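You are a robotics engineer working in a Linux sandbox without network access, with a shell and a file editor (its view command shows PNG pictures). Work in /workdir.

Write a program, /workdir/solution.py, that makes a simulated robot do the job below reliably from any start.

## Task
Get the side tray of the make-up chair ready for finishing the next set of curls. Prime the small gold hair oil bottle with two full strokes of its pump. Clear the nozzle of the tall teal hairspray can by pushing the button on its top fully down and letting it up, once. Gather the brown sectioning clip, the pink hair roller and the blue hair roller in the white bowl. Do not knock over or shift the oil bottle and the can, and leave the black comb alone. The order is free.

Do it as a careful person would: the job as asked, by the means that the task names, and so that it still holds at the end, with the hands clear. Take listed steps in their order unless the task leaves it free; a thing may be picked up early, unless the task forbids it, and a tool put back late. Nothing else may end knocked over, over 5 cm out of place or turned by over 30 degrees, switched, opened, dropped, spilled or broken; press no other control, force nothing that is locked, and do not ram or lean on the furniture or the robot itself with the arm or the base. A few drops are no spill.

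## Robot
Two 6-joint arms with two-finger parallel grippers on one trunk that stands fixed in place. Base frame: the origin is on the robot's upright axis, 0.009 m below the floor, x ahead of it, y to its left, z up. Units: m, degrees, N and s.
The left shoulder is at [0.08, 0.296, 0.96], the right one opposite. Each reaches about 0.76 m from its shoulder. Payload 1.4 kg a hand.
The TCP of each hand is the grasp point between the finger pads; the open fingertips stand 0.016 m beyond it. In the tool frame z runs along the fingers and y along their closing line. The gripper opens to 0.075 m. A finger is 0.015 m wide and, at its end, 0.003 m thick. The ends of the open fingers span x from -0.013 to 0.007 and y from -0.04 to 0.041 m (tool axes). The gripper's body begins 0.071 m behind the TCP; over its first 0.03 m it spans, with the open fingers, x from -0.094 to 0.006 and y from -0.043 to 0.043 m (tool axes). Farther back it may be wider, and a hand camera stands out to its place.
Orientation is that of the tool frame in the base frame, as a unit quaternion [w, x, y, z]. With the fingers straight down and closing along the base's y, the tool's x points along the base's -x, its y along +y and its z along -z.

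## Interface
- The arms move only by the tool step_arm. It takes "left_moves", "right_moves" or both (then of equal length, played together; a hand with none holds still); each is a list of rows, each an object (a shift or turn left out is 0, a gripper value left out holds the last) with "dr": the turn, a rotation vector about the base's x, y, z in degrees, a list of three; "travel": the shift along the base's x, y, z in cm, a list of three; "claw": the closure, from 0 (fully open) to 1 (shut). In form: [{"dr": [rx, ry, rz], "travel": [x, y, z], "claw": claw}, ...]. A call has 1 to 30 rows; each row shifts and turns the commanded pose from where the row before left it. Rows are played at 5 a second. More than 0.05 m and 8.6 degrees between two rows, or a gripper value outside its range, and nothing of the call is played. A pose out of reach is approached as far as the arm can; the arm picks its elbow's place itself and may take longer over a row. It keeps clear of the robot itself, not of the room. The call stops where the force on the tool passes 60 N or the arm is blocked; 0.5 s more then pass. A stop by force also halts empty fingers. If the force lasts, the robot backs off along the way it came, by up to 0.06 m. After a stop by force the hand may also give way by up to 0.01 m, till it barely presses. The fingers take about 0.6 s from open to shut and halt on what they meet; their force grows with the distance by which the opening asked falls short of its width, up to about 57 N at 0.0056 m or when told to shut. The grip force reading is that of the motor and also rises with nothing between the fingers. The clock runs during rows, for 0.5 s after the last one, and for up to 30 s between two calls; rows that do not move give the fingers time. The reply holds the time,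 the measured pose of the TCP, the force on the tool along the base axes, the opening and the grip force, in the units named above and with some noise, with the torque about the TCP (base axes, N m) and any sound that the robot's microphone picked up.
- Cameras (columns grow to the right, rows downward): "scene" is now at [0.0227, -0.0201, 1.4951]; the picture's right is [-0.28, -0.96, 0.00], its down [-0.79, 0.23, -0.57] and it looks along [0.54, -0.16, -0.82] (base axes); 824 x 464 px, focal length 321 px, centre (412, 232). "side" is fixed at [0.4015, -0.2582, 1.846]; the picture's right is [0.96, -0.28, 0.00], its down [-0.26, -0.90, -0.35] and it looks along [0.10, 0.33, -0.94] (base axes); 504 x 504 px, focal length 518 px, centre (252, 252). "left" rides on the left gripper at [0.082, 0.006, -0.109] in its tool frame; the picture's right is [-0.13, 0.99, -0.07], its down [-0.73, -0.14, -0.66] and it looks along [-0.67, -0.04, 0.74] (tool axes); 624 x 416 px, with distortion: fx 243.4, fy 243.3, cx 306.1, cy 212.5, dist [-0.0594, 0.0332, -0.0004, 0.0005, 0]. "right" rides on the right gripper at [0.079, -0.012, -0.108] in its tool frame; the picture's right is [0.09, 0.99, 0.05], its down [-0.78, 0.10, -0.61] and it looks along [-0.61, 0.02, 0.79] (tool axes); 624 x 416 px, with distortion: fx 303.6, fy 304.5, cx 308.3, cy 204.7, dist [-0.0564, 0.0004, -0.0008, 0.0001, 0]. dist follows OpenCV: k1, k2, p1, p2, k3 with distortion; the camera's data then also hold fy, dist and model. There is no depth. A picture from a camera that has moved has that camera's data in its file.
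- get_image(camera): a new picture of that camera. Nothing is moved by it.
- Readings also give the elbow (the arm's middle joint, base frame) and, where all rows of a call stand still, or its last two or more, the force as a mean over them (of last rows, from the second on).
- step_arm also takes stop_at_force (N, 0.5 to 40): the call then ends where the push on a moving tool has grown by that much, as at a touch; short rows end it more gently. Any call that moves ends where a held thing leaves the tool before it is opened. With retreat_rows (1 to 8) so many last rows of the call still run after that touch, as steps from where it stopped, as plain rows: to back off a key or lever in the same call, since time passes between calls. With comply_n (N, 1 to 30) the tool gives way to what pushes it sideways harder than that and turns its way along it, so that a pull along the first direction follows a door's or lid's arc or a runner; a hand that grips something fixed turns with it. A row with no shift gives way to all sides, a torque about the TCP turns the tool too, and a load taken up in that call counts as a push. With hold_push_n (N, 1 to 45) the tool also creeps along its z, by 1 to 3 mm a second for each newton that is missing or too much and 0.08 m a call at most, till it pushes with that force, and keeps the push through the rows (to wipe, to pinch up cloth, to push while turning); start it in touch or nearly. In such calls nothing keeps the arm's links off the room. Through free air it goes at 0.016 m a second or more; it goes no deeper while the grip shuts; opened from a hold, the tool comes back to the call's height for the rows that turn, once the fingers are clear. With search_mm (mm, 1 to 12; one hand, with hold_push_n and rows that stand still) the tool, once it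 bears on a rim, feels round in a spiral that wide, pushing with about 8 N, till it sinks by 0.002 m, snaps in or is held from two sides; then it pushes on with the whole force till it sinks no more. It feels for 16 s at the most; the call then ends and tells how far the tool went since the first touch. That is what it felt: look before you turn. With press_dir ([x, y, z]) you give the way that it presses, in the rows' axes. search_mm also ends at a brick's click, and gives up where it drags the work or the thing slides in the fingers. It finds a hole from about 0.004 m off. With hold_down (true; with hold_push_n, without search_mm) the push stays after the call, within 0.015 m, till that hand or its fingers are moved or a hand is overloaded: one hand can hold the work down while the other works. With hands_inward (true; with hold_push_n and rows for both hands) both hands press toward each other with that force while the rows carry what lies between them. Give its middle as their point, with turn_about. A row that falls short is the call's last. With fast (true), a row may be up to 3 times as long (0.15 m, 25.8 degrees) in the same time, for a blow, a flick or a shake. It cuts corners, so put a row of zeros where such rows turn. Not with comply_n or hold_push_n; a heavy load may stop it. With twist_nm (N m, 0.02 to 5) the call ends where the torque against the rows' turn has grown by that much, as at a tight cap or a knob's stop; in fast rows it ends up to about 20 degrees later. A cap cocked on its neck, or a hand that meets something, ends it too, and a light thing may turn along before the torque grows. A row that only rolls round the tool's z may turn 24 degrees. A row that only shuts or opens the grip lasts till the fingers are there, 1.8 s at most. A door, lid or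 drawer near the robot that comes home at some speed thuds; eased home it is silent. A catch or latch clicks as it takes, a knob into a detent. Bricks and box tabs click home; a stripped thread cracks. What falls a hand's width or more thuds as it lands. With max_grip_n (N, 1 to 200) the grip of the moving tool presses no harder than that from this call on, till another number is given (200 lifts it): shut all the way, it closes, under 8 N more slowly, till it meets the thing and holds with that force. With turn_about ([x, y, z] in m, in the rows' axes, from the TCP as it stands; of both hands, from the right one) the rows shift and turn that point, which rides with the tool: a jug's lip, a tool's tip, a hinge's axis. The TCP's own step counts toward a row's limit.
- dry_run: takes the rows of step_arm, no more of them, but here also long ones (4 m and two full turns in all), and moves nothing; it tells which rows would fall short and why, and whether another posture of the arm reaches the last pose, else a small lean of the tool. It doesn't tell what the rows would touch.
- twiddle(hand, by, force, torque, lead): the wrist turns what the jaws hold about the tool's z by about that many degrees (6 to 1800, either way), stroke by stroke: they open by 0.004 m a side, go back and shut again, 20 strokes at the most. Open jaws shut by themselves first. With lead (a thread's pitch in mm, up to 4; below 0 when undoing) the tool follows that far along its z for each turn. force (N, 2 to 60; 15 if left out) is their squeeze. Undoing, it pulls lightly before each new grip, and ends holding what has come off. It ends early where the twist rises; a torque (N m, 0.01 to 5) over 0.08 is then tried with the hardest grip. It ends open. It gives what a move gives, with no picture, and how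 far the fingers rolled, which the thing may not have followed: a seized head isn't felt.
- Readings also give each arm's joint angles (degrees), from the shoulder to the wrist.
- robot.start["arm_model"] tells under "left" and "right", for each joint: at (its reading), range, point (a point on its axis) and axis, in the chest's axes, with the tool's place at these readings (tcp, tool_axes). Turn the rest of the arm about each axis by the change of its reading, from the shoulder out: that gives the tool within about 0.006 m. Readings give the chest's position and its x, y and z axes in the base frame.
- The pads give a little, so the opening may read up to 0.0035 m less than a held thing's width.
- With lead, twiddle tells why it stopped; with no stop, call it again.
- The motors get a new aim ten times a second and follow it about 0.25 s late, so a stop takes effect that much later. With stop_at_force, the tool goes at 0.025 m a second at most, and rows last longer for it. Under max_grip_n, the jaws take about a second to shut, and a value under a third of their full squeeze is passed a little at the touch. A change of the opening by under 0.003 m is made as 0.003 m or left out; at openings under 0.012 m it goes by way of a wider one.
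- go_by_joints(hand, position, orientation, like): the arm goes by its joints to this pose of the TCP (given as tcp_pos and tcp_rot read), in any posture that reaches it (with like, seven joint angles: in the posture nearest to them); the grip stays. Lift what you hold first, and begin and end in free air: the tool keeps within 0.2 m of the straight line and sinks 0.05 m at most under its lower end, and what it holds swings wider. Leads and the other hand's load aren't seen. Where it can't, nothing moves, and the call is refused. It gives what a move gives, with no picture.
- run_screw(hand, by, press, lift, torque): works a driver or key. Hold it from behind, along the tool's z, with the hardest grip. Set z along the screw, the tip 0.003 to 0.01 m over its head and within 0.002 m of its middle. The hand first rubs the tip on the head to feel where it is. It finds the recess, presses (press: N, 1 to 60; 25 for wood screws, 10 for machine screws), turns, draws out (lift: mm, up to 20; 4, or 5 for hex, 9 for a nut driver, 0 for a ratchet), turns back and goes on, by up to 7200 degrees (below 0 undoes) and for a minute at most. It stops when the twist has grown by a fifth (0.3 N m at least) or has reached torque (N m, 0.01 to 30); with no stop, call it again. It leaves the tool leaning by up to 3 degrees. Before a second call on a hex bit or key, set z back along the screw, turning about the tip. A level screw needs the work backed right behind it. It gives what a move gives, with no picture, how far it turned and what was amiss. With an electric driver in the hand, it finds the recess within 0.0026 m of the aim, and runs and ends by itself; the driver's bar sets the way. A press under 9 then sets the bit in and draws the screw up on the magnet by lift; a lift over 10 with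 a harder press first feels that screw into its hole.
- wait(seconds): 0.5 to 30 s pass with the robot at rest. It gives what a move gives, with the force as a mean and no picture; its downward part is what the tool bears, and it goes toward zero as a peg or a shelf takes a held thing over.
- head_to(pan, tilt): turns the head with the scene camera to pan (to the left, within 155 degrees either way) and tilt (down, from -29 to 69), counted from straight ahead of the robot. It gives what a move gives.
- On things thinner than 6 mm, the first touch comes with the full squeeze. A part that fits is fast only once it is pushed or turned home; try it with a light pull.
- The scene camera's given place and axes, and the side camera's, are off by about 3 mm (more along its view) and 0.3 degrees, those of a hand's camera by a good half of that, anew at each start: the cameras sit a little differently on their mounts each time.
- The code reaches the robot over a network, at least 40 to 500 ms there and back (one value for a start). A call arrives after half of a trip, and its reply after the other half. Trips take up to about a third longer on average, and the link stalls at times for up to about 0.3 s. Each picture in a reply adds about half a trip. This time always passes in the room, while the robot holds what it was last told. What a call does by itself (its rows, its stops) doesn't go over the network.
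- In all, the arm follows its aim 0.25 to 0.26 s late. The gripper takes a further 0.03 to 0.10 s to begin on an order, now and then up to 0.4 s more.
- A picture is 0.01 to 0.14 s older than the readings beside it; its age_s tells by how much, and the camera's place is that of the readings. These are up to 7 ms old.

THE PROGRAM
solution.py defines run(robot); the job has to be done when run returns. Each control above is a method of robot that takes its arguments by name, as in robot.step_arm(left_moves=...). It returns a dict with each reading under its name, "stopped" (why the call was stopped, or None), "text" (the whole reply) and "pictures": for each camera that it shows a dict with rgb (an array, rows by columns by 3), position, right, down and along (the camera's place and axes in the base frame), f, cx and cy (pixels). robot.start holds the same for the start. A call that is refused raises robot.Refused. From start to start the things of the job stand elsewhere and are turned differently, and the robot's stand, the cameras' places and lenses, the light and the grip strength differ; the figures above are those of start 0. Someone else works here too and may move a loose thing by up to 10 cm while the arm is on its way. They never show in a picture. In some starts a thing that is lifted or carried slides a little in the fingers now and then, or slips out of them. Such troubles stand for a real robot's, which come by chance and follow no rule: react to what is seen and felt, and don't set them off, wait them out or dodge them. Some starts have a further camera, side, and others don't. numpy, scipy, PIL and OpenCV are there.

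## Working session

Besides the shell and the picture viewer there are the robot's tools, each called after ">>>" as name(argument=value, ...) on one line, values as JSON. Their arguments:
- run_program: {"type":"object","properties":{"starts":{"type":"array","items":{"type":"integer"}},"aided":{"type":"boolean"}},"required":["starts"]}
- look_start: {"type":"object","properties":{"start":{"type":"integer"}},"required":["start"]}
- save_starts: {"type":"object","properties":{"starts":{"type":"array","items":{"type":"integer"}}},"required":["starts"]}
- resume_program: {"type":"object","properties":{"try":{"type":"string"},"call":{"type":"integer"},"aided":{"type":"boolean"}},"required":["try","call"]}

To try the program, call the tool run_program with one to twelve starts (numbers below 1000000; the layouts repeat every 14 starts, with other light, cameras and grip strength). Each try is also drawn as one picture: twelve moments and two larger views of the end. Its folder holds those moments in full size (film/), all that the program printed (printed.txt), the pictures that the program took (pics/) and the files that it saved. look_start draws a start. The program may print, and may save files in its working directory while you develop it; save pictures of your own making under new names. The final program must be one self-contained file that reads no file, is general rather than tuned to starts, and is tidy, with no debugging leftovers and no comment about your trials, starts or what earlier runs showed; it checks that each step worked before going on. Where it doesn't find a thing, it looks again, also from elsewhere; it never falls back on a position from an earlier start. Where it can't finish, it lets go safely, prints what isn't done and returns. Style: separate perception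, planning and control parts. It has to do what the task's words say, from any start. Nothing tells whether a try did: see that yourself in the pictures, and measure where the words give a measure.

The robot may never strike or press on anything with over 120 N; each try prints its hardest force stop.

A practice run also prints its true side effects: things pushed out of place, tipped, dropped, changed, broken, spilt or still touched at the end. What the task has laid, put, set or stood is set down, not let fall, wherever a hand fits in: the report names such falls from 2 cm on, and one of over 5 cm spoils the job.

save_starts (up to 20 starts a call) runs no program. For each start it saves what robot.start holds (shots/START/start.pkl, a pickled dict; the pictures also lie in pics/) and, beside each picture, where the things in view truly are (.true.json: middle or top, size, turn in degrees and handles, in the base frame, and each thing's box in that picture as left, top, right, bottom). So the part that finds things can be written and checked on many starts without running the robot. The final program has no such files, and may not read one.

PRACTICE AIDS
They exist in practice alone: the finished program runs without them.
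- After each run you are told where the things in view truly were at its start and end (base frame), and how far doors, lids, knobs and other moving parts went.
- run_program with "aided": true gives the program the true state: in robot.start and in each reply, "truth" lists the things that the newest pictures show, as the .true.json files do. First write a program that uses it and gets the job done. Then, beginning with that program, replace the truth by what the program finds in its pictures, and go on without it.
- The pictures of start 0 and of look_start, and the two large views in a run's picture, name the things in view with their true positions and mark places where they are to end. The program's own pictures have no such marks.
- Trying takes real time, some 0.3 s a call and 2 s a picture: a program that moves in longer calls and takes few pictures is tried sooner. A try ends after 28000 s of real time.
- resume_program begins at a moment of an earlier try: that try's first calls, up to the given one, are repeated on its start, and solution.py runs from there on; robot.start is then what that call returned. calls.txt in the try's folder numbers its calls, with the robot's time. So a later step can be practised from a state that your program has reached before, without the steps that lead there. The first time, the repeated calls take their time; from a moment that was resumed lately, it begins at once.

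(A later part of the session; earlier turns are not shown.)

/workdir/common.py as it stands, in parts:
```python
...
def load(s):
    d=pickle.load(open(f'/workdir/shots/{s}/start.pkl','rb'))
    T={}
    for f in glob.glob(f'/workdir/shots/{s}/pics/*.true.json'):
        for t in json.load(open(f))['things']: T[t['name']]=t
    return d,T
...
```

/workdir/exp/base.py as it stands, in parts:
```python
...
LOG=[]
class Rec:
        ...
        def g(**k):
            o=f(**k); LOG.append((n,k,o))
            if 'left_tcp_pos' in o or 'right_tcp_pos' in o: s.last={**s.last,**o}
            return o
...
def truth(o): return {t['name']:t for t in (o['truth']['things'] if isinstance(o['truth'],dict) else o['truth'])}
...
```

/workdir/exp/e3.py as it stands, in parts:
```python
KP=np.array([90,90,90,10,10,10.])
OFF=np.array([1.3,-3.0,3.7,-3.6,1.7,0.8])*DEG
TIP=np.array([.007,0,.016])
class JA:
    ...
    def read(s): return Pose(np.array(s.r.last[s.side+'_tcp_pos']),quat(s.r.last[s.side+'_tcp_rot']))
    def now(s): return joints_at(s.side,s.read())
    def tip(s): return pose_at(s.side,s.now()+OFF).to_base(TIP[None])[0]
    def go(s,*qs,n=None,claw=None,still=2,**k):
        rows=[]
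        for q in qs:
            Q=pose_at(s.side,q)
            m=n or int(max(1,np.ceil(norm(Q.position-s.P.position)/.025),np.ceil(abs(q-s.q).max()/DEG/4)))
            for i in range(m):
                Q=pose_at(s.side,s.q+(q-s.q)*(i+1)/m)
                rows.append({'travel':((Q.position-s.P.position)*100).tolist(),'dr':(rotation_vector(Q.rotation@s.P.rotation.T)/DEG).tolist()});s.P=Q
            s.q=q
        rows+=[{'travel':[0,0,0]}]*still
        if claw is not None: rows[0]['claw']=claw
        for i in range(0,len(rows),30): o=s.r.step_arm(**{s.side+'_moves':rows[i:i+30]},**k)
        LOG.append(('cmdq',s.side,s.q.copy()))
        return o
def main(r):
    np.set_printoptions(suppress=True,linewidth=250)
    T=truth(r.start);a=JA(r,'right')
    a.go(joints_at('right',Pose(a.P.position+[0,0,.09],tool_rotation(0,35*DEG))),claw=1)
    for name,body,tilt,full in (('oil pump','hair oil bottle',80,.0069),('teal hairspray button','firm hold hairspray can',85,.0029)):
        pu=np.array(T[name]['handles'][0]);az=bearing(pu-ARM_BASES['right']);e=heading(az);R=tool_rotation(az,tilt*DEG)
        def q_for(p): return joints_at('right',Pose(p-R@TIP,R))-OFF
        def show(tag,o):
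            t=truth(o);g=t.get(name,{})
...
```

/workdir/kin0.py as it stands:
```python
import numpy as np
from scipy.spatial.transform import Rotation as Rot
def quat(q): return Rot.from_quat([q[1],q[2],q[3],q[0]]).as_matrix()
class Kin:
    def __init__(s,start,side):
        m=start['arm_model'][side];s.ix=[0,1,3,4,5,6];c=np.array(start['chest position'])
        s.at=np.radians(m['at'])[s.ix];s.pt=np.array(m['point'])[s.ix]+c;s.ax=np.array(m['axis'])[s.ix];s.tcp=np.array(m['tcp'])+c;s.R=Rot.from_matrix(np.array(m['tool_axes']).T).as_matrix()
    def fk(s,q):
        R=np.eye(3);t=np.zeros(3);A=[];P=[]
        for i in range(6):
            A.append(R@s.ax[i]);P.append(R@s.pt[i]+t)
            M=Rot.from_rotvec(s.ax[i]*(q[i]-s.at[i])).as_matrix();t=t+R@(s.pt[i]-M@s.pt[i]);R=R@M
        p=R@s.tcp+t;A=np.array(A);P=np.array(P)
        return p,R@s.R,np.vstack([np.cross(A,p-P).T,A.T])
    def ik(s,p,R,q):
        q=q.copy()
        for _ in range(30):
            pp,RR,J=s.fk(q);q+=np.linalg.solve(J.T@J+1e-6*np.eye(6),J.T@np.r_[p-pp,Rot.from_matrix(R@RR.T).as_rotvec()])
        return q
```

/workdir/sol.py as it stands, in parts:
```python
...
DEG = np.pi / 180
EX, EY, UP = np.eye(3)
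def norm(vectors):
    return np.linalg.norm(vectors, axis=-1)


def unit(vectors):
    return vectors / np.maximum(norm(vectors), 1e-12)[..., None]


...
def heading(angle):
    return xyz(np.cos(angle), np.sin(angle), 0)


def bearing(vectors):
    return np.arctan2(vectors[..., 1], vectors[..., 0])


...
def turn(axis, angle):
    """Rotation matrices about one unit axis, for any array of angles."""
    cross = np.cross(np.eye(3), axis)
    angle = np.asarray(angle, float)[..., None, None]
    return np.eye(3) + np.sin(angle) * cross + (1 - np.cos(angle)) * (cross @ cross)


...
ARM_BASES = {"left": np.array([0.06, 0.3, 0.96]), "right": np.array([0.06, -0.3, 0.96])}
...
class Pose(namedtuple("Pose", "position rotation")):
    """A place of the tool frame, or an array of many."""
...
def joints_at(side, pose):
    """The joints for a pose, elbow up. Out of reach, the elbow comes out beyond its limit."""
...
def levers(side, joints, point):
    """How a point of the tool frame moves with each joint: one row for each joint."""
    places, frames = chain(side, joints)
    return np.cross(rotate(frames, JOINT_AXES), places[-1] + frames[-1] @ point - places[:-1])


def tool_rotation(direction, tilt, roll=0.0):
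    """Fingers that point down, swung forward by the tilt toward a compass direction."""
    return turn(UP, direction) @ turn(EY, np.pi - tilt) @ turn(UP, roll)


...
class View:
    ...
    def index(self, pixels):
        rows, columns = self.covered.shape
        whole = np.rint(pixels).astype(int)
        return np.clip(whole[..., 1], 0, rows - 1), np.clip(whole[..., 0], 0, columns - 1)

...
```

>>> run_program(starts=[10], aided=true)

```text
start 10: the program crashed; ended at 98 s after 55 calls; force stops 0; side effects: hair oil pump was pressed out of turn; picture: runs/006_start10/film.png
truly, at the start (base frame, m): oil pump middle [0.596, -0.218, 0.906], slid to -0.0 (shut 0.0, open 0.007); teal hairspray button middle [0.617, -0.157, 1.013], slid to -0.0 (shut 0.0, open 0.003); sectioning clip middle [0.437, 0.048, 0.783], turned -45.0 degrees; tint bowl middle [0.494, -0.098, 0.806], turned 97.0 degrees; small hair roller middle [0.389, -0.051, 0.79], turned 97.0 degrees; medium hair roller middle [0.334, 0.007, 0.793], turned 97.0 degrees; hair oil bottle middle [0.594, -0.22, 0.835], turned 127.0 degrees; firm hold hairspray can middle [0.617, -0.157, 0.89], turned 69.0 degrees; tail comb middle [0.547, 0.014, 0.778], turned 137.0 degrees; brown clip jaw middle [0.43, 0.04, 0.783], turned to -0.0 degrees (shut 0.0, open 32.0)
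truly, at the end (base frame, m): oil pump middle [0.579, -0.214, 0.906], slid to -0.0 (shut 0.0, open 0.007); teal hairspray button middle [0.617, -0.157, 1.013], slid to -0.0 (shut 0.0, open 0.003); sectioning clip middle [0.437, 0.048, 0.783], turned -45.0 degrees; tint bowl middle [0.494, -0.098, 0.806], turned 97.0 degrees; small hair roller middle [0.389, -0.051, 0.79], turned 97.0 degrees; medium hair roller middle [0.334, 0.007, 0.793], turned 97.0 degrees; firm hold hairspray can middle [0.617, -0.157, 0.89], turned 69.0 degrees; brown clip jaw middle [0.43, 0.04, 0.783], turned to -0.0 degrees (shut 0.0, open 32.0); hair oil bottle middle [0.577, -0.216, 0.835], turned 127.0 degrees
truly, parts that move: oil pump slides from 0 (shut) to 7 (open) mm: -0 at the start, -0 to 3.6 on the way, -0 at the end; teal hairspray button slides from 0 (shut) to 3 (open) mm: -0 at the start, -0 to -0 on the way, -0 at the end; brown clip jaw turns from 0 (shut) to 32 (open) degrees: -0 at the start, -0 to -0 on the way, -0 at the end
                                                                                                                                                                                                                                                                                                                                                                                                                                                                                                                                                                                                                                                                                                                                                                                                                                                                                                                                                                                                                                                                                                                                                                                                                                                                                                                                                                                                        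                                                                                                                                    
Traceback (most recent call last):
  File "solution.py", line 203, in run
    try: main(r)
         ~~~~^^^
  File "solution.py", line 242, in main
    show('hover',a.go(a.q+q-a.now(),n=2));r.get_image(camera='right')
                 ~~~~^^^^^^^^^^^^^^^^^^^
  File "solution.py", line 225, in go
    for i in range(0,len(rows),30): o=s.r.step_arm(**{s.side+'_moves':rows[i:i+30]},**k)
                                      ~~~~~~~~~~~~^^^^^^^^^^^^^^^^^^^^^^^^^^^^^^^^^^^^^^
  File "solution.py", line 174, in g
    o=f(**k); LOG.append((n,k,o))
Refused: row 1 steps farther than a row can; nothing moved
```

```bash
cd /workdir && cut -c1-240 runs/006_start10/printed.txt
```

```text
back 8.2 tip [-79.3  -1.6  43.7] q [  7.2   5.4 140.3 -43.1  -1.1  -0.6] lag [-0.   0.4  0.3 -0.3 -0.6 -0.2] F [0.66, -0.2, 3.18] None -0.0 [0. 0. 0.] 0
over 10.9 tip [ 0.2 -0.9 31.3] q [  7.3  22.5 122.4 -42.3  -1.2  -0.6] lag [-0.   0.5 -0.9  0.7 -0.5 -0.2] F [-4.82, -0.86, 0.98] None -0.0 [0. 0. 0.] 0
hover 13.0 tip [ 3.8 -0.6 12.9] q [  7.3  26.2 122.8 -46.6  -1.2  -0.6] lag [-0.1  0.5  0.1 -0.1 -0.5 -0.2] F [0.68, -0.45, 2.66] None -0.0 [0. 0. 0.] 0
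hover 14.7 tip [ 3.5 -0.  10.3] q [  7.2  26.5 122.9 -46.7  -1.7  -0.7] lag [-0.1  0.7  0.2 -0.2 -0.5 -0.3] F [-0.71, 0.22, 1.47] None -0.0 [0. 0. 0.] 0
relax 17.1 tip [ 3.7  0.1 10.8] q [  7.2  26.4 122.8 -46.7  -1.7  -0.7] lag [-0.  0.  0.  0. -0. -0.] F [0.24, 0.22, -0.44] None -0.0 [0. 0. 0.] 0
per N [-0.          0.33937299  0.26449071  1.36845039  0.00597483  0.00156863]
F1 18.7 tip [1.4 0.1 6. ] q [  7.2  26.4 123.  -45.9  -1.7  -0.6] lag [-0.   0.3  0.1  0.6 -0.  -0. ] F [-0.54, 0.4, 0.94] None -0.0 [0. 0. 0.] 0
F2 20.4 tip [-0.4 -0.1  1.3] q [  7.2  26.5 123.1 -45.1  -1.8  -0.7] lag [0.1 0.6 0.3 1.2 0.2 0. ] F [-1.04, -0.18, 1.89] None -0.0 [0. 0. 0.] 0
F3 22.0 tip [-0.6 -0.1  1. ] q [  7.2  26.5 123.2 -45.2  -1.7  -0.6] lag [ 0.   0.9  0.5  2.6  0.1 -0.1] F [-1.28, -0.56, 1.75] None -0.0 [0. 0. 0.] 0
F4 23.7 tip [-1.  -0.3  0.6] q [  7.1  26.5 123.2 -45.1  -1.9  -0.7] lag [0.1 1.3 0.7 4.  0.2 0. ] F [-0.84, -0.14, 4.09] None -0.0 [0. 0. 0.] 0
F5 25.3 tip [-1.2 -0.2  0.2] q [  7.2  26.5 123.3 -45.   -1.7  -0.8] lag [0.  1.7 0.9 5.2 0.  0.1] F [-0.67, -0.2, 4.42] None -0.0 [0. 0. 0.] 0
F6 27.0 tip [-1.2 -0.6 -0.1] q [  7.1  26.6 123.3 -45.1  -1.8  -0.8] lag [0.1 1.9 1.2 6.7 0.1 0.1] F [-1.17, -0.17, 4.53] None -0.0 [0. 0. 0.] 0
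F7 28.6 tip [-1.3 -0.5 -0.4] q [  7.1  26.6 123.3 -45.2  -1.8  -0.8] lag [0.1 2.2 1.4 8.1 0.1 0.1] F [-0.43, 0.1, 6.29] None -0.0 [0. 0. 0.] 0
F8 30.4 tip [-1.5 -0.2 -0.6] q [  7.2  26.6 123.3 -45.1  -1.7  -0.8] lag [0.  2.6 1.6 9.4 0.1 0.1] F [-1.24, 0.01, 6.28] None -0.0 [0. 0. 0.] 0
F9 32.0 tip [-1.2 -0.3 -1.1] q [  7.2  26.6 123.  -44.5  -1.7  -0.8] lag [ 0.   3.   2.2 10.1  0.1  0.1] F [-0.79, 0.08, 6.84] None -0.0 [0. 0. 0.] 0
F10 33.7 tip [-1.8 -0.3 -2.3] q [  7.1  26.6 123.1 -44.5  -2.   -0.8] lag [ 0.1  3.3  2.4 11.5  0.3  0.1] F [-0.94, 0.04, 8.42] None -0.0 [0. 0. 0.] 0
F11 35.4 tip [-2.2 -0.4 -3.1] q [  7.2  26.6 123.2 -44.3  -1.6  -0.8] lag [ 0.   3.6  2.6 12.7 -0.   0.1] F [-1.25, 0.07, 9.26] None -0.0 [0. 0. 0.] 0
F12 37.0 tip [-2.5  0.1 -3.7] q [  7.3  26.6 123.2 -44.2  -1.6  -0.6] lag [-0.   3.9  2.9 13.9 -0.  -0.1] F [-0.36, -0.19, 9.67] None -0.0 [0. 0. 0.] 0
F13 38.8 tip [-2.9 -0.7 -3.9] q [  7.1  26.6 123.3 -44.2  -1.8  -0.7] lag [ 0.1  4.3  3.  15.4  0.2  0.1] F [0.42, 0.78, 11.56] None 0.0 [0. 0. 0.] 0
F14 40.4 tip [-2.7 -0.4 -4.7] q [  7.1  26.6 123.1 -43.7  -1.8  -0.7] lag [ 0.1  4.6  3.5 16.2  0.1  0. ] F [-0.74, -0.24, 11.19] None 0.0005 [0. 0. 0.] 0
F15 42.1 tip [-3.6 -0.6 -5.7] q [  7.1  26.6 123.3 -43.8  -1.8  -0.7] lag [ 0.1  5.   3.6 17.7  0.2  0.1] F [-0.73, 0.38, 12.3] None 0.0009 [ 0.  0. -1.] 0
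F16 43.7 tip [-3.4 -0.8 -6.3] q [  7.1  26.6 123.  -43.3  -1.7  -0.8] lag [ 0.1  5.3  4.1 18.5  0.1  0.1] F [-0.33, -0.09, 12.76] None 0.0012 [ 0.  0. -1.] 0
F17 45.4 tip [-4.5 -0.6 -8. ] q [  7.1  26.6 123.3 -43.4  -1.7  -0.9] lag [ 0.1  5.6  4.1 20.   0.2  0.2] F [-0.54, 0.25, 14.23] None 0.0017 [ 0.  0. -2.] 0
F18 47.1 tip [ -5.1  -0.8 -10. ] q [  7.1  26.7 123.2 -43.   -1.8  -0.8] lag [ 0.1  5.9  4.4 21.   0.2  0.2] F [0.54, 0.07, 15.3] None 0.002 [ 0.  0. -2.] 0
F19 48.7 tip [ -5.5  -0.5 -10.7] q [  7.2  26.7 123.3 -43.   -1.5  -0.8] lag [-0.   6.2  4.6 22.4 -0.1  0.1] F [0.75, -0.33, 15.41] None 0.0025 [ 0.  0. -2.] 0
F20 50.5 tip [ -5.3  -0.9 -11.6] q [  7.2  26.8 123.  -42.3  -1.4  -0.8] lag [-0.   6.5  5.1 23.  -0.1  0.2] F [0.09, 0.49, 15.73] None 0.0029 [ 0.  0. -3.] 0
F21 52.1 tip [ -5.8  -0.7 -12.4] q [  7.1  26.8 123.1 -42.4  -1.8  -0.8] lag [ 0.1  6.8  5.3 24.5  0.2  0.2] F [0.12, 0.3, 17.19] None 0.0033 [ 0.  0. -3.] 0
F22 53.7 tip [ -6.3  -0.7 -15.6] q [  7.2  27.1 123.1 -42.3  -1.6  -0.8] lag [ 0.   6.8  5.6 25.8  0.   0.1] F [1.55, 0.06, 17.8] None 0.0036 [ 0.  0. -4.] 0
F23 55.9 tip [1.6 0.1 3.9] q [  7.2  27.1 123.5 -47.6  -1.8  -0.6] lag [ 0.   7.2  5.5 32.4  0.3 -0. ] F [1.09, -0.2, 17.42] stopped in row 4 (right hand): the arm was blocked (hand on something outside); the commanded pose is now the measu
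clock: 55.9
left_tcp_pos: [0.2948, 0.3763, 0.8841]
left_tcp_rot: [0.005, 0.006, 1.0, -0.002]
left_contact_force: [-0.1, -0.3, -0.3]
left_mean force: [-0.35, -0.29, 0.14]
left_ft_torque: [-0.02, -0.03, -0.01]
left_grip_width: 0.075
left_finger_force: 0.1
left_joint angles: [-15.5, 7.4, 0.0, 119.0, 53.1, 89.6, -16.2]
left_elbow: [0.112, 0.3139, 1.2221]
right_tcp_pos: [0.5923, -0.2282, 0.9143]
right_tcp_rot: [0.621, -0.063, 0.78, 0.048]
right_contact_force: [-3.2, -0.5, 1.5]
right_mean force: [1.09, -0.2, 17.42]
right_ft_torque: [0.07, 0.01, -0.02]
right_grip_width: 0.0
right_finger_force: 44.6
right_joint angles: [7.2, 27.2, 0.0, 123.5, -47.7, 88.3, -0.6]
right_elbow: [0.199, -0.282, 1.1952]
right joints allow a turn about the tool's z of: [120.0, -110.0]
chest position: [0.0, -0.0, 0.9601]
chest axes: [[1.0, -0.0001, -0.0001], [0.0001, 1.0, 0.0], [0.0001, 0.0, 1.0]]
head pan, tilt: [-10.4, 47.4]
stops so far: 1
stopped in row 4 (right hand): the arm was blocked (hand on something outside); the commanded pose is now the measured one
F21 58.4 tip [ 9.3 -0.3  1.2] q [  7.2  28.4 121.  -45.6  -1.7  -0.8] lag [ 0.   5.2  7.4 27.7  0.1  0.1] F [-4.31, -0.71, 1.78] None -0.0 [1. 1. 0.] 0
F19 60.2 tip [23.9 -0.3  8.9] q [  7.2  30.7 118.5 -48.1  -1.7  -0.8] lag [ 0.   2.2  9.4 27.4  0.1  0.1] F [-4.85, -0.6, 1.96] None -0.0 [1. 1. 0.] 0
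F17 62.1 tip [41.3 -0.1 25.4] q [  7.2  32.9 115.5 -51.5  -1.8  -0.7] lag [ 0.  -0.6 11.9 28.1  0.2  0.1] F [-4.67, -0.54, 1.86] None -0.0 [1. 1. 0.] 0
F15 64.0 tip [56.3 -0.1 40.5] q [  7.2  35.  112.5 -54.6  -1.7  -0.7] lag [ 0.  -3.4 14.3 28.4  0.1  0. ] F [-5.01, -0.82, 1.48] None -0.0 [1. 1. 0.] 0
F13 65.8 tip [70.6  0.9 58.4] q [  7.3  36.7 109.2 -56.8  -1.6  -0.7] lag [-0.1 -5.8 17.1 27.9 -0.   0. ] F [-4.5, -0.7, 1.83] None -0.0 [1. 1. 0.] 0
F11 67.7 tip [85.3  0.3 75.1] q [  7.2  38.9 105.4 -59.   -1.7  -0.7] lag [-0.  -8.7 20.4 27.4  0.1  0. ] F [-4.98, -0.36, 1.58] None -0.0 [1. 1. 0.] 0
F9 69.6 tip [97.3  0.  92.7] q [  7.2  40.8 101.9 -61.3  -1.7  -0.7] lag [  0.  -11.2  23.3  26.9   0.1  -0. ] F [-4.89, -0.12, 1.06] None -0.0 [1. 1. 0.] 0
F7 71.7 tip [109.2   0.  112.8] q [  7.3  42.7  97.9 -63.2  -1.5  -0.7] lag [ -0.  -13.9  26.8  26.2  -0.1   0. ] F [-5.5, -0.97, 1.83] None -0.0 [2. 2. 0.] 0
F5 73.5 tip [119.7  -0.2 134.8] q [  7.2  44.5  93.7 -65.   -1.6  -0.7] lag [ -0.  -16.4  30.5  25.2  -0.1  -0. ] F [-5.26, -0.57, 0.56] None -0.0 [2. 2. 0.] 0
F3 75.3 tip [129.5   0.3 155.7] q [  7.3  46.4  89.2 -66.3  -1.5  -0.7] lag [ -0.1 -18.9  34.5  23.7  -0.2  -0. ] F [-5.75, -0.8, 0.24] None -0.0 [2. 2. 0.] 0
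F1 77.2 tip [137.9   0.9 177.5] q [  7.4  48.4  84.4 -67.3  -1.4  -0.6] lag [ -0.1 -21.6  38.7  22.1  -0.3  -0.1] F [-7.07, -0.94, 1.23] None -0.0 [2. 2. 0.] 0
off 78.8 tip [145.4   0.3 199.4] q [  7.3  50.5  79.2 -68.2  -1.6  -0.6] lag [ -0.  -24.3  43.4  20.2  -0.1  -0.1] F [-5.66, -0.52, 1.27] None -0.0 [2. 2. 0.] 0
quick 82.6 tip [ 2.  -0.1 -3. ] q [  7.2  27.2 121.9 -43.5  -1.6  -0.9] lag [-0.   7.1  7.  28.3  0.1  0.2] F [5.17, 0.78, -0.78] None -0.0 [-17.   6.   0.] 0
off 86.3 tip [145.1   0.3 198.5] q [  7.2  50.5  79.4 -68.4  -1.7  -0.5] lag [ -0.  -24.4  43.2  20.4  -0.   -0.2] F [-4.63, -0.26, 1.41] None -0.0 [-16.   6.   0.] 0
over 88.0 tip [145.    0.3 197.9] q [  7.2  48.8  80.1 -65.2  -1.7  -0.4] lag [  0.  -25.8  41.4  23.5   0.   -0.4] F [6.4, 0.98, -2.39] None -0.0 [-16.   6.   0.] 0
back 90.5 tip [ 41.2   0.4 211.8] q [  7.2  27.7 112.2 -75.9  -1.7  -0.4] lag [ -0.  -26.2  32.7  32.4   0.   -0.4] F [5.37, 0.68, -1.53] None -0.0 [-16.   6.   0.] 0
back 92.9 tip [ 52.7 -15.8 222.7] q [ 11.2  30.7  84.9 -57.6  -3.1   0.1] lag [  1.9 -30.3  38.4  31.9   1.4  -0.9] F [-5.74, -1.19, -0.73] None -0.0 [0. 0. 0.] 0
over 95.8 tip [138.9 -16.  213.5] q [ 11.4  53.1  49.6 -44.7  -3.1   0.2] lag [  1.7 -34.5  55.5  18.9   1.4  -1. ] F [-9.68, -2.05, -1.68] None -0.0 [0. 0. 0.] 0
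hover 97.8 tip [139.6 -16.1 197.3] q [ 11.4  53.7  52.6 -48.7  -3.    0.2] lag [  1.7 -33.2  55.5  18.    1.3  -1. ] F [1.38, 0.25, 2.25] None -0.0 [0. 0. 0.] 0
                                                                                                                                                                                                                                                
Traceback (most recent call last):
  File "solution.py", line 203, in run
    try: main(r)
         ~~~~^^^
  File "solution.py", line 242, in main
    show('hover',a.go(a.q+q-a.now(),n=2));r.get_image(camera='right')
                 ~~~~^^^^^^^^^^^^^^^^^^^
  File "solution.py", line 225, in go
    for i in range(0,len(rows),30): o=s.r.step_arm(**{s.side+'_moves':rows[i:i+30]},**k)
                                      ~~~~~~~~~~~~^^^^^^^^^^^^^^^^^^^^^^^^^^^^^^^^^^^^^^
  File "solution.py", line 174, in g
    o=f(**k); LOG.append((n,k,o))
Refused: row 1 steps farther than a row can; nothing moved
```

View /workdir/runs/006_start10/film.png

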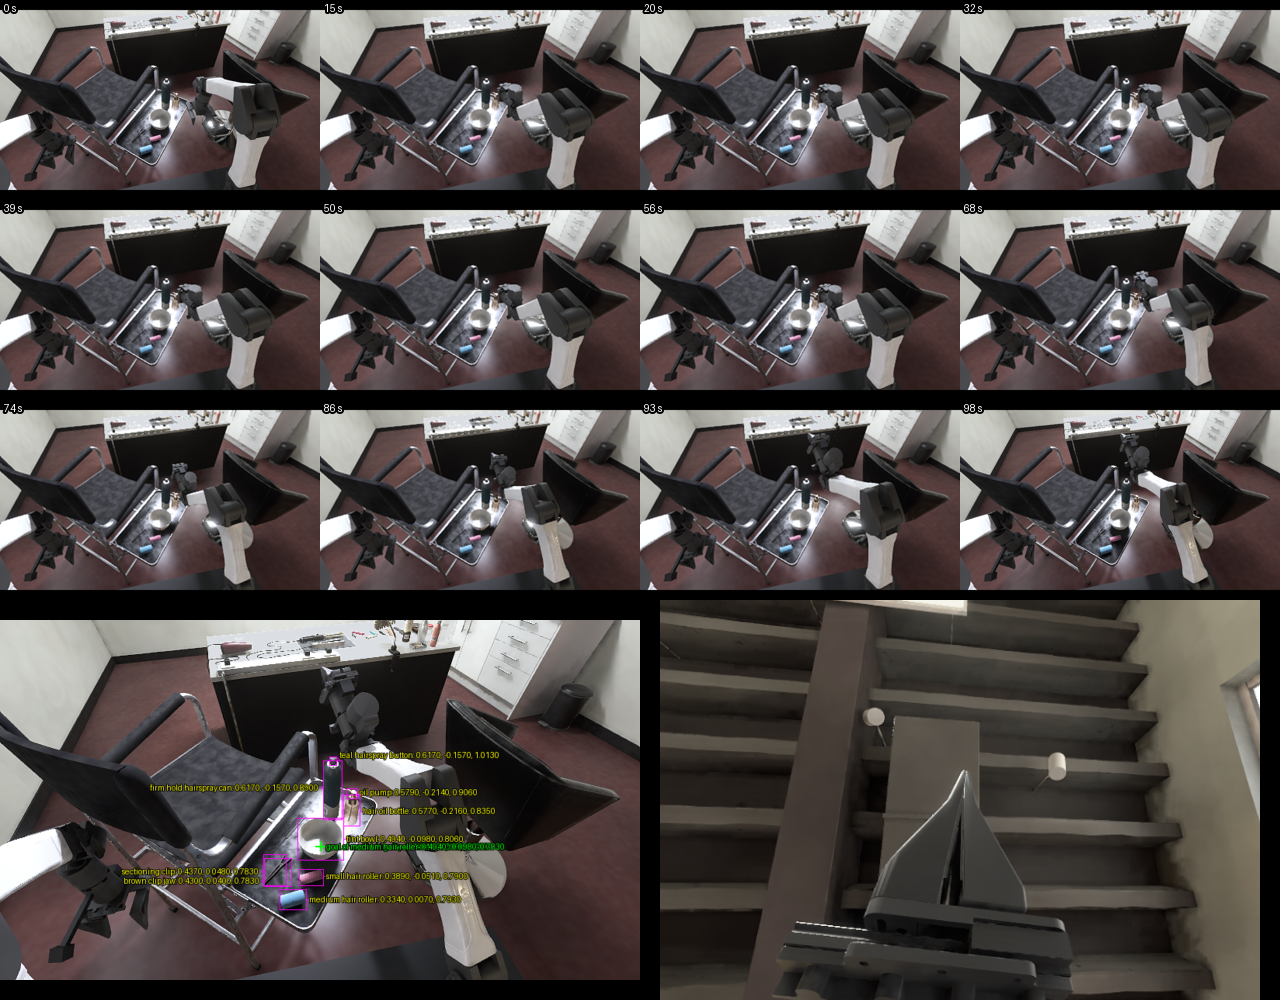

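```bash
cd /workdir && python -c "
from common import *
from sol import *
np.set_printoptions(suppress=True,linewidth=200)
for s in range(14):
  T={}
  for k in (s,s+14): T={**load(k)[1],**T}
  o=''
  for n in ('oil pump','teal hairspray button'):
    for side in ('left','right'):
      p=np.array(T[n]['handles'][0])-ARM_BASES[side];e=unit(p[:2]);o+=f' | {side[0]} r {norm(p[:2]):.3f} az {bearing(p)/DEG:.0f}'
      if side=='right':
        for m in ('tint bowl','teal hairspray button' if n=='oil pump' else 'oil pump'):
          b=np.array(T[m]['centre'][:2])-T[n]['handles'][0][:2];o+=f' {m[:4]} ({b@e:.3f},{e[0]*b[1]-e[1]*b[0]:.3f})'
  print(s,o)
"
python - <<'EOF'
s=open('/workdir/exp/e3.py').read()
head=s[:s.index('def main')].replace('[90,90,90','[80,80,80').replace("        LOG.append(('cmdq'","        if o['stopped'] and 'commanded pose is now' in o['stopped']: s.P=s.read();s.q=s.now()\n        LOG.append(('cmdq'")
open('/workdir/exp/ja.py','w').write(head)
EOF
cat > exp/e4.py <<'EOF'
def main(r):
    np.set_printoptions(suppress=True,linewidth=250)
    T=truth(r.start);a=JA(r,'right')
    a.go(joints_at('right',Pose(a.P.position+[0,0,.09],tool_rotation(0,35*DEG))),claw=1)
    name,body,full='oil pump','hair oil bottle',.0069
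    for tilt,mode in ((40,'plain'),(60,'push')):
        pu=np.array(truth(r.last)[name]['handles'][0]);az=bearing(pu-ARM_BASES['right']);e=heading(az);R=tool_rotation(az,tilt*DEG)
        def q_for(p): return joints_at('right',Pose(p-R@TIP,R))-OFF
        def show(tag,o):
            t=truth(o);g=t.get(name,{})
            print(tag,round(o['clock'],1),'tip',((a.tip()-pu)@turn(UP,az)*1000).round(1),'q',(a.now()/DEG).round(1)[1:4],'lag',((a.q-a.now())/DEG).round(1)[1:4],round(norm(a.P.position-a.read().position),3),'F',o.get('right_mean force'),o['stopped'],g.get('now'),((np.array(g.get('handles',[pu])[0])-pu)@turn(UP,az)*1000).round(),t.get(body,{}).get('tilt'))
            return g.get('now',0),t.get(body,{}).get('tilt',0)
        show('back',a.go(q_for(pu-.08*e+.04*UP)))
        show('over',a.go(q_for(pu+.03*UP)))
        q=q_for(pu+.002*UP);show('hover',a.go(q,n=6))
        show('hover',a.go(a.q+q-a.now(),n=2));r.get_image(camera='right')
        q0=a.now();show('relax',a.go(q0,n=2))
        per=-levers('right',q0,TIP)[:,2]/KP*1.056;print('per N',per/DEG)
        more=0
        if mode=='plain':
            for F in np.arange(2,44,2):
                o=a.go(q0+per*F,n=2);now,tl=show(f'F{F}',o)
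                more+=now>=full
                if F%8==0: r.get_image(camera='right')
                if more>4 or tl>3 or o['stopped']: break
            if not o['stopped']:
                for f in np.arange(F-4,-1,-4): show(f'F{f}',a.go(q0+per*f,n=3))
        else:
            for F in (5,10,20,30):
                o=a.go(still=15,hold_push_n=F,press_dir=[0,0,-1],hold_down=True);now,tl=show(f'P{F}',o);print(o['text'][-700:])
                if tl>3: break
            a.P=a.read();a.q=a.now()
            show('still',a.go(still=3))
        show('off',a.go(q0-per));r.get_image(camera='right')
        show('over',a.go(q_for(pu+.03*UP)))
        show('back',a.go(q_for(pu-.1*e+.04*UP)))
EOF
cat src/00_head.py src/12_arm_model.py exp/base.py exp/ja.py exp/e4.py > solution.py
```

```text
0  | l r 0.741 az -33 | r r 0.650 az 17 tint (-0.060,0.147) teal (0.041,0.053) | l r 0.728 az -28 | r r 0.693 az 22 tint (-0.093,0.101) oil  (-0.042,-0.049)
1  | l r 0.833 az -44 | r r 0.597 az 2 tint (-0.097,0.125) teal (0.025,0.062) | l r 0.808 az -40 | r r 0.625 az 8 tint (-0.115,0.075) oil  (-0.029,-0.058)
2  | l r 0.738 az -29 | r r 0.691 az 21 tint (-0.048,0.152) teal (0.044,0.050) | l r 0.732 az -24 | r r 0.737 az 25 tint (-0.085,0.108) oil  (-0.046,-0.045)
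3  | l r 0.682 az -43 | r r 0.518 az 15 tint (0.059,0.147) teal (0.066,0.009) | l r 0.712 az -38 | r r 0.584 az 16 tint (-0.005,0.138) oil  (-0.064,-0.010)
4  | l r 0.841 az -56 | r r 0.485 az -11 tint (-0.103,0.120) teal (0.021,0.062) | l r 0.815 az -51 | r r 0.510 az -4 tint (-0.116,0.072) oil  (-0.027,-0.058)
5  | l r 0.598 az -37 | r r 0.534 az 27 tint (-0.031,0.156) teal (0.049,0.045) | l r 0.583 az -31 | r r 0.585 az 31 tint (-0.072,0.117) oil  (-0.050,-0.040)
6  | l r 0.799 az -53 | r r 0.482 az -5 tint (-0.093,0.128) teal (0.026,0.060) | l r 0.774 az -49 | r r 0.511 az 2 tint (-0.110,0.081) oil  (-0.031,-0.056)
7  | l r 0.601 az -41 | r r 0.497 az 24 tint (-0.033,0.154) teal (0.048,0.044) | l r 0.585 az -35 | r r 0.547 az 29 tint (-0.073,0.117) oil  (-0.050,-0.040)
8  | l r 0.833 az -52 | r r 0.518 az -6 tint (-0.086,0.134) teal (0.030,0.060) | l r 0.814 az -47 | r r 0.551 az 0 tint (-0.107,0.086) oil  (-0.034,-0.055)
9  | l r 0.632 az -49 | r r 0.432 az 17 tint (0.071,0.142) teal (0.066,0.004) | l r 0.658 az -44 | r r 0.498 az 17 tint (0.006,0.137) oil  (-0.064,-0.005)
10  | l r 0.745 az -44 | r r 0.540 az 9 tint (-0.081,0.135) teal (0.032,0.059) | l r 0.720 az -39 | r r 0.575 az 14 tint (-0.104,0.088) oil  (-0.036,-0.054)
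11  | l r 0.738 az -39 | r r 0.585 az 13 tint (-0.059,0.147) teal (0.041,0.052) | l r 0.724 az -34 | r r 0.628 az 18 tint (-0.091,0.103) oil  (-0.043,-0.048)
12  | l r 0.583 az -22 | r r 0.658 az 35 tint (-0.010,0.158) teal (0.055,0.036) | l r 0.586 az -16 | r r 0.714 az 38 tint (-0.059,0.125) oil  (-0.054,-0.034)
13  | l r 0.645 az -50 | r r 0.432 az 15 tint (-0.032,0.155) teal (0.049,0.044) | l r 0.629 az -44 | r r 0.483 az 20 tint (-0.070,0.118) oil  (-0.050,-0.039)
```

>>> run_program(starts=[10], aided=true)

```text
start 10: the program ran to its end; ended at 87 s after 46 calls; force stops 0; side effects: hair oil was pushed out of place; hair oil pump was pressed out of turn; hair oil pump was not taken as far as it goes; picture: runs/007_start10/film.png
truly, at the start (base frame, m): oil pump middle [0.596, -0.218, 0.906], slid to -0.0 (shut 0.0, open 0.007); teal hairspray button middle [0.617, -0.157, 1.013], slid to -0.0 (shut 0.0, open 0.003); sectioning clip middle [0.437, 0.048, 0.783], turned -45.0 degrees; tint bowl middle [0.494, -0.098, 0.806], turned 97.0 degrees; small hair roller middle [0.389, -0.051, 0.79], turned 97.0 degrees; medium hair roller middle [0.334, 0.007, 0.793], turned 97.0 degrees; hair oil bottle middle [0.594, -0.22, 0.835], turned 127.0 degrees; firm hold hairspray can middle [0.617, -0.157, 0.89], turned 69.0 degrees; tail comb middle [0.547, 0.014, 0.778], turned 137.0 degrees; brown clip jaw middle [0.43, 0.04, 0.783], turned to -0.0 degrees (shut 0.0, open 32.0)
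truly, at the end (base frame, m): oil pump middle [0.654, -0.191, 0.906], slid to -0.0 (shut 0.0, open 0.007); teal hairspray button middle [0.617, -0.157, 1.013], slid to -0.0 (shut 0.0, open 0.003); sectioning clip middle [0.437, 0.048, 0.783], turned -45.0 degrees; tint bowl middle [0.494, -0.098, 0.806], turned 97.0 degrees; small hair roller middle [0.389, -0.051, 0.79], turned 97.0 degrees; medium hair roller middle [0.334, 0.007, 0.793], turned 97.0 degrees; firm hold hairspray can middle [0.617, -0.157, 0.89], turned 69.0 degrees; hair oil bottle middle [0.653, -0.192, 0.835], turned 131.0 degrees; brown clip jaw middle [0.43, 0.04, 0.783], turned to -0.0 degrees (shut 0.0, open 32.0); tail comb middle [0.547, 0.014, 0.778], turned 137.0 degrees
truly, parts that move: oil pump slides from 0 (shut) to 7 (open) mm: -0 at the start, -0 to 7 on the way, -0 at the end; teal hairspray button slides from 0 (shut) to 3 (open) mm: -0 at the start, -0 to -0 on the way, -0 at the end; brown clip jaw turns from 0 (shut) to 32 (open) degrees: -0 at the start, -0 to -0 on the way, -0 at the end
```

```bash
cd /workdir && cut -c1-300 $(ls -d runs/* | tail -1)/printed.txt
```

```text
back 5.6 tip [-84.2  -1.8  39.3] q [16.4 93.8 33. ] lag [ 0.6 -0.7 -0.3] 0.004 F [-5.3, -0.96, -1.32] None -0.0 [0. 0. 0.] 0
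over 8.1 tip [-0.8 -1.3 32.6] q [34.7 70.2 37.4] lag [ 0.8 -1.   0.8] 0.003 F [-7.86, -1.23, -2.03] None -0.0 [0. 0. 0.] 0
hover 10.6 tip [ 0.5 -1.2  9.3] q [35.4 74.5 32.3] lag [ 0.7  0.2 -0.2] 0.007 F [1.37, 0.15, 2.31] None -0.0 [0. 0. 0.] 0
hover 12.3 tip [ 0.2 -0.1  3. ] q [36.  74.7 32.1] lag [ 0.8  0.2 -0.1] 0.008 F [-1.62, -0.73, 1.45] None -0.0 [0. 0. 0.] 0
relax 14.4 tip [ 0.4 -0.5  3.2] q [36.1 74.6 32.1] lag [-0.   0.1 -0.1] 0.0 F [-1.53, -0.24, -0.78] None -0.0 [0. 0. 0.] 0
per N [-0.          0.39342413  0.27594506  0.69258391  0.02283757 -0.00472755]
F2 16.1 tip [ 0.1 -1.   2.6] q [36.1 74.6 32.2] lag [0.7 0.7 1.2] 0.015 F [2.71, 0.21, 2.55] None -0.0 [0. 1. 0.] 0
F4 17.8 tip [-0.2 -0.8  2.1] q [36.2 74.5 32.3] lag [1.4 1.3 2.5] 0.03 F [0.68, -0.39, 4.1] None -0.0 [0. 1. 0.] 0
F6 19.4 tip [-0.7 -0.9  1.5] q [36.1 74.8 32.1] lag [2.3 1.5 4.1] 0.044 F [-1.32, -0.44, 5.66] None -0.0 [0. 1. 0.] 0
F8 21.1 tip [-1.1 -1.   0.7] q [36.1 74.9 32.1] lag [3.1 2.  5.5] 0.058 F [-1.05, 0.06, 8.1] None -0.0 [1. 1. 0.] 0
F10 23.4 tip [-1.3 -1.2  0.3] q [36.2 74.8 32.2] lag [3.8 2.6 6.7] 0.072 F [0.12, 0.11, 10.17] None 0.0001 [1. 1. 0.] 0
F12 25.0 tip [-2.3 -2.2 -0.7] q [36.1 75.1 32.2] lag [4.6 2.9 8.2] 0.085 F [0.71, -0.08, 12.36] None 0.0004 [1. 1. 0.] 0
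F14 26.7 tip [-3.4 -1.4 -3. ] q [36.3 75.2 32.3] lag [5.3 3.3 9.4] 0.097 F [0.08, 0.21, 14.1] None 0.0019 [ 1.  1. -2.] 0
F16 28.3 tip [-3.8 -1.8 -4.4] q [36.3 75.4 32.2] lag [ 6.   3.7 10.9] 0.11 F [1.95, 0.23, 16.12] None 0.0027 [ 1.  1. -3.] 0
F18 30.4 tip [-4.  -1.2 -4.8] q [36.6 74.9 32.8] lag [ 6.5  4.8 11.7] 0.123 F [-0.04, -0.14, 16.69] None 0.0029 [ 1.  1. -3.] 0
F20 32.1 tip [-5.  -1.1 -7. ] q [36.6 75.1 32.7] lag [ 7.3  5.  13.2] 0.135 F [-1.47, -0.24, 17.97] None 0.004 [ 1.  1. -4.] 0
F22 33.8 tip [-6.4 -1.4 -9.6] q [36.9 75.2 32.9] lag [ 7.8  5.5 14.4] 0.145 F [0.67, 0.12, 20.75] None 0.0048 [ 1.  1. -5.] 0
F24 35.4 tip [ -7.   -2.  -12.6] q [37.  75.5 32.7] lag [ 8.4  5.8 16. ] 0.156 F [0.6, 0.08, 21.9] None 0.0055 [ 1.  1. -5.] 0
F26 37.6 tip [ -7.6  -1.7 -16.3] q [37.5 75.4 32.8] lag [ 8.8  6.4 17.3] 0.166 F [-0.49, -0.09, 22.43] None 0.0058 [ 1.  1. -6.] 0
F28 39.3 tip [ -8.   -3.  -17.4] q [37.6 75.3 33. ] lag [ 9.4  7.1 18.4] 0.177 F [0.88, 0.21, 24.41] None 0.0066 [ 1.  1. -7.] 0
F30 41.0 tip [ -8.6  -1.9 -18.3] q [37.7 75.2 33.2] lag [10.1  7.7 19.6] 0.189 F [-0.25, -0.05, 26.03] None 0.007 [ 1.  1. -7.] 0
F32 43.1 tip [10.3 -1.4  2.6] q [36.3 75.5 28.5] lag [0. 0. 0.] 0.0 F [0.09, -0.08, 28.01] stopped in row 4 (right hand): the arm was blocked (hand on something outside); the commanded pose is now the measured one -0.0 [3. 1. 0.] 0
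off 45.1 tip [-14.6  -1.2 -10.7] q [36.4 75.3 34.9] lag [-0.8 -0.9 -3.5] 0.027 F [-0.47, 0.19, -0.67] None -0.0 [1. 3. 0.] 0
over 47.3 tip [-20.8  -1.1   6. ] q [36.6 70.4 41.8] lag [-1.  -1.2 -3.7] 0.03 F [-4.78, -0.51, -2.07] None -0.0 [1. 3. 0.] 0
back 50.1 tip [-118.9   -1.8   16.1] q [14.6 98.7 35.9] lag [-1.9 -0.3 -4.1] 0.029 F [5.17, 0.29, 1.09] None -0.0 [1. 3. 0.] 0
back 53.2 tip [-99.1  -1.8  14.5] q [  6.2 120.1   3. ] lag [-0.7 -0.3 -5.4] 0.03 F [4.93, -0.25, 0.14] None -0.0 [0. 0. 0.] 0
over 55.4 tip [-20.9  -0.6   9.7] q [ 22.3 102.3   3.9] lag [ 0.5 -1.1 -5. ] 0.027 F [-5.09, -0.98, -0.5] None -0.0 [0. 0. 0.] 0
hover 57.9 tip [-17.5  -0.6 -12.7] q [ 24.8 104.7  -1.4] lag [ 0.4 -0.  -5.6] 0.021 F [0.29, -0.19, 2.48] None -0.0 [0. 0. 0.] 0
hover 59.5 tip [-4.  -0.2  0.4] q [ 24.8 105.3  -6.7] lag [ 0.9 -0.6 -6. ] 0.025 F [0.43, -0.03, 1.38] None -0.0 [ 2. -0.  0.] 0
relax 61.6 tip [-20.6  -0.2 -17.3] q [ 24.7 105.9  -2.3] lag [ 0.1 -0.6 -4.3] 0.023 F [2.37, 0.33, 0.16] None -0.0 [ 2. -0.  0.] 0
per N [-0.          0.39511423  0.31144688  1.1238072   0.01376395  0.00015633]
P5 65.5 tip [-17.3  -0.4 -52.6] q [ 29.1 109.5 -11.2] lag [-4.4 -4.1  4.6] 0.054 F [0.13, -0.11, 3.54] None -0.0 [6. 0. 0.] 0
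inger_force: 0.2
left_joint angles: [-15.4, 7.4, 0.0, 119.0, 53.1, 89.6, -16.2]
left_elbow: [0.112, 0.3139, 1.2221]
right_tcp_pos: [0.5749, -0.228, 0.8658]
right_tcp_rot: [0.442, -0.073, 0.893, 0.036]
right_contact_force: [-1.3, -0.5, 2.2]
right_mean force: [0.13, -0.11, 3.54]
right_still pressing with: 5
right_ft_torque: [0.04, 0.06, 0.0]
right_grip_width: 0.0
right_finger_force: 45.1
right_joint angles: [7.6, 29.1, 0.0, 109.5, -11.3, 88.6, -1.1]
right_elbow: [0.2069, -0.2798, 1.191]
right joints allow a turn about the tool's z of: [120.0, -120.0]
chest position: [0.0, -0.0, 0.9601]
chest axes: [[1.0, 0.0, 0.0], [0.0, 1.0, 0.0], [0.0, 0.0, 1.0]]
head pan, tilt: [-10.4, 47.4]
stops so far: 1
P10 69.3 tip [ -21.3   -0.4 -113.8] q [ 37.5 112.3 -21.1] lag [-12.7  -7.   14.4] 0.117 F [-0.51, -0.27, 4.41] None -0.0 [24.  1.  0.] 0
nger_force: 0.0
left_joint angles: [-15.4, 7.4, 0.0, 119.0, 53.1, 89.6, -16.2]
left_elbow: [0.112, 0.3139, 1.2221]
right_tcp_pos: [0.5705, -0.2285, 0.8029]
right_tcp_rot: [0.431, -0.073, 0.899, 0.035]
right_contact_force: [0.1, 0.2, 1.9]
right_mean force: [-0.51, -0.27, 4.41]
right_still pressing with: 10
right_ft_torque: [0.03, 0.07, 0.01]
right_grip_width: 0.0
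right_finger_force: 44.5
right_joint angles: [7.6, 37.5, 0.0, 112.2, -20.9, 88.6, -1.1]
right_elbow: [0.239, -0.276, 1.1691]
right joints allow a turn about the tool's z of: [120.0, -120.0]
chest position: [0.0, -0.0, 0.9601]
chest axes: [[1.0, 0.0, 0.0], [0.0, 1.0, 0.0], [0.0, 0.0, 1.0]]
head pan, tilt: [-10.4, 47.4]
stops so far: 1
P20 73.2 tip [  24.4   -0.6 -135.2] q [ 49.8 109.9 -43.2] lag [-25.1  -4.6  36.6] 0.146 F [-3.03, -0.54, 6.74] None -0.0 [49.  9.  0.] 0
ce: 0.0
left_joint angles: [-15.4, 7.4, 0.0, 119.0, 53.1, 89.6, -16.2]
left_elbow: [0.112, 0.3139, 1.2221]
right_tcp_pos: [0.6132, -0.2231, 0.7749]
right_tcp_rot: [0.525, -0.07, 0.847, 0.039]
right_contact_force: [-1.6, 0.0, 7.4]
right_mean force: [-3.03, -0.54, 6.74]
right_still pressing with: 20
right_ft_torque: [0.06, -0.12, 0.0]
right_grip_width: 0.0
right_finger_force: 44.7
right_joint angles: [7.6, 49.8, 0.0, 109.8, -43.1, 88.7, -1.1]
right_elbow: [0.28, -0.271, 1.13]
right joints allow a turn about the tool's z of: [120.0, -120.0]
chest position: [-0.0001, -0.0, 0.9601]
chest axes: [[1.0, 0.0, 0.0001], [0.0, 1.0, 0.0], [-0.0001, 0.0, 1.0]]
head pan, tilt: [-10.4, 47.4]
stops so far: 1
P30 77.0 tip [  57.2  -22.9 -138.2] q [ 59.4 105.  -58.7] lag [-34.6   0.3  52. ] 0.164 F [-15.83, -4.08, 21.66] None -0.0 [59. 14.  0.] 0
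left_joint angles: [-15.4, 7.4, 0.0, 119.0, 53.1, 89.6, -16.2]
left_elbow: [0.112, 0.3139, 1.2221]
right_tcp_pos: [0.647, -0.2402, 0.7667]
right_tcp_rot: [0.603, -0.062, 0.795, 0.014]
right_contact_force: [-23.5, -6.6, 27.7]
right_mean force: [-15.83, -4.08, 21.66]
right_still pressing with: 30
right_ft_torque: [0.04, 0.95, 0.69]
right_grip_width: 0.0
right_finger_force: 44.8
right_joint angles: [6.2, 59.5, 0.0, 105.0, -58.7, 90.4, -3.0]
right_elbow: [0.306, -0.273, 1.0941]
right joints allow a turn about the tool's z of: [120.0, -120.0]
chest position: [-0.001, -0.0001, 0.9601]
chest axes: [[1.0, 0.0, 0.001], [0.0, 1.0, 0.0], [-0.001, 0.0, 1.0]]
head pan, tilt: [-10.4, 47.4]
stops so far: 1
still 78.5 tip [  57.9  -24.4 -138.4] q [ 59.7 104.9 -59. ] lag [-0.3  0.2  0.4] 0.002 F [-24.8, -7.36, 28.63] None -0.0 [59. 14.  0.] 0
off 82.3 tip [ -74.9   19.6 -124.6] q [ 33.9 109.2   1.7] lag [-9.5 -4.1 -9.5] 0.151 F [4.87, 0.47, -2.17] None -0.0 [61. 16.  0.] 0
over 84.5 tip [ -82.    19.6 -108.6] q [ 31.3 107.7   7.7] lag [-8.6 -6.5 -8.8] 0.156 F [1.37, 0.25, -3.27] None -0.0 [61. 16.  0.] 0
back 87.0 tip [-179.9   20.1  -92.5] q [ 11.1 131.8   3.6] lag [-9.9 -7.6 -6.1] 0.15 F [4.43, -0.12, -0.88] None -0.0 [61. 16.  0.] 0
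                                                                                                                                                                                                                                                                                                            
```

```bash
cd /workdir && python -c "
from common import *
from sol import *
from kin0 import quat
for run in ('006','007'):
  L=pickle.load(open(glob.glob(f'runs/{run}*/log.pkl')[0],'rb'));P=np.array(L[0][2]['right_tcp_pos']);prev=None;out=[]
  for n,k,o in L:
    if n=='step_arm':
      P=P+sum(np.array(r['travel']) for r in k['right_moves'])/100
      if prev is not None: out.append(((P-prev).round(3),norm(P-prev).round(4),norm(P-o['right_tcp_pos']).round(4),o['stopped'] is not None))
      prev=np.array(o['right_tcp_pos'])
      if o['stopped']: break
  for x in out[-4:]: print(x)
"
cat > exp/e5.py <<'EOF'
def main(r):
    np.set_printoptions(suppress=True,linewidth=250)
    T=truth(r.start);a=JA(r,'right')
    a.go(joints_at('right',Pose(a.P.position+[0,0,.09],tool_rotation(0,35*DEG))),claw=1)
    name,body,full='oil pump','hair oil bottle',.0069
    tilt=75
    pu=np.array(truth(r.last)[name]['handles'][0]);az=bearing(pu-ARM_BASES['right']);e=heading(az);R=tool_rotation(az,tilt*DEG)
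    def q_for(p): return joints_at('right',Pose(p-R@TIP,R))-OFF
    def show(tag,o):
        t=truth(o);g=t.get(name,{})
        print(tag,round(o['clock'],1),'tip',((a.tip()-pu)@turn(UP,az)*1000).round(1),'q',(a.now()/DEG).round(1)[1:4],'lag',((a.q-a.now())/DEG).round(1)[1:4],round(norm(a.P.position-a.read().position),3),'F',o.get('right_mean force'),o.get('right_contact_force'),o['stopped'],g.get('now'),((np.array(g.get('handles',[pu])[0])-pu)@turn(UP,az)*1000).round(),t.get(body,{}).get('tilt'))
        if o['stopped']: print(o['text'][-400:]);raise SystemExit
    show('back',a.go(q_for(pu-.08*e+.04*UP)))
    show('over',a.go(q_for(pu+.03*UP)))
    q=q_for(pu+.002*UP);show('hover',a.go(q,n=6))
    show('hover',a.go(a.q+q-a.now(),n=2));r.get_image(camera='right')
    q0=a.now();show('relax',a.go(q0,n=2))
    per=-levers('right',q0,TIP)[:,2]/KP*1.056;print('per N',per/DEG)
    show('F8',a.go(q0+per*8,n=6))
    for F in (12,16,20,24,28,32):
        show(f'P{F}',a.go(q0+per*F,n=3,still=3,hold_push_n=F-2,press_dir=[0,0,-1],hold_down=True));r.get_image(camera='right')
    show('down',a.go(q0+per*8,n=8))
    show('off',a.go(q0-per*2,n=6));r.get_image(camera='right')
    show('still',a.go(still=3))
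EOF
cat src/00_head.py src/12_arm_model.py exp/base.py exp/ja.py exp/e5.py > solution.py
```

```text
(array([-0.116, -0.015, -0.15 ]), np.float64(0.1904), np.float64(0.19), False)
(array([-0.125, -0.015, -0.155]), np.float64(0.2), np.float64(0.1991), False)
(array([-0.133, -0.017, -0.16 ]), np.float64(0.209), np.float64(0.2062), False)
(array([-0.141, -0.018, -0.163]), np.float64(0.2161), np.float64(0.2348), True)
(array([-0.124, -0.016, -0.113]), np.float64(0.1686), np.float64(0.1657), False)
(array([-0.135, -0.018, -0.115]), np.float64(0.1782), np.float64(0.1773), False)
(array([-0.146, -0.018, -0.12 ]), np.float64(0.1896), np.float64(0.1886), False)
(array([-0.157, -0.02 , -0.124]), np.float64(0.2007), np.float64(0.2269), True)
```

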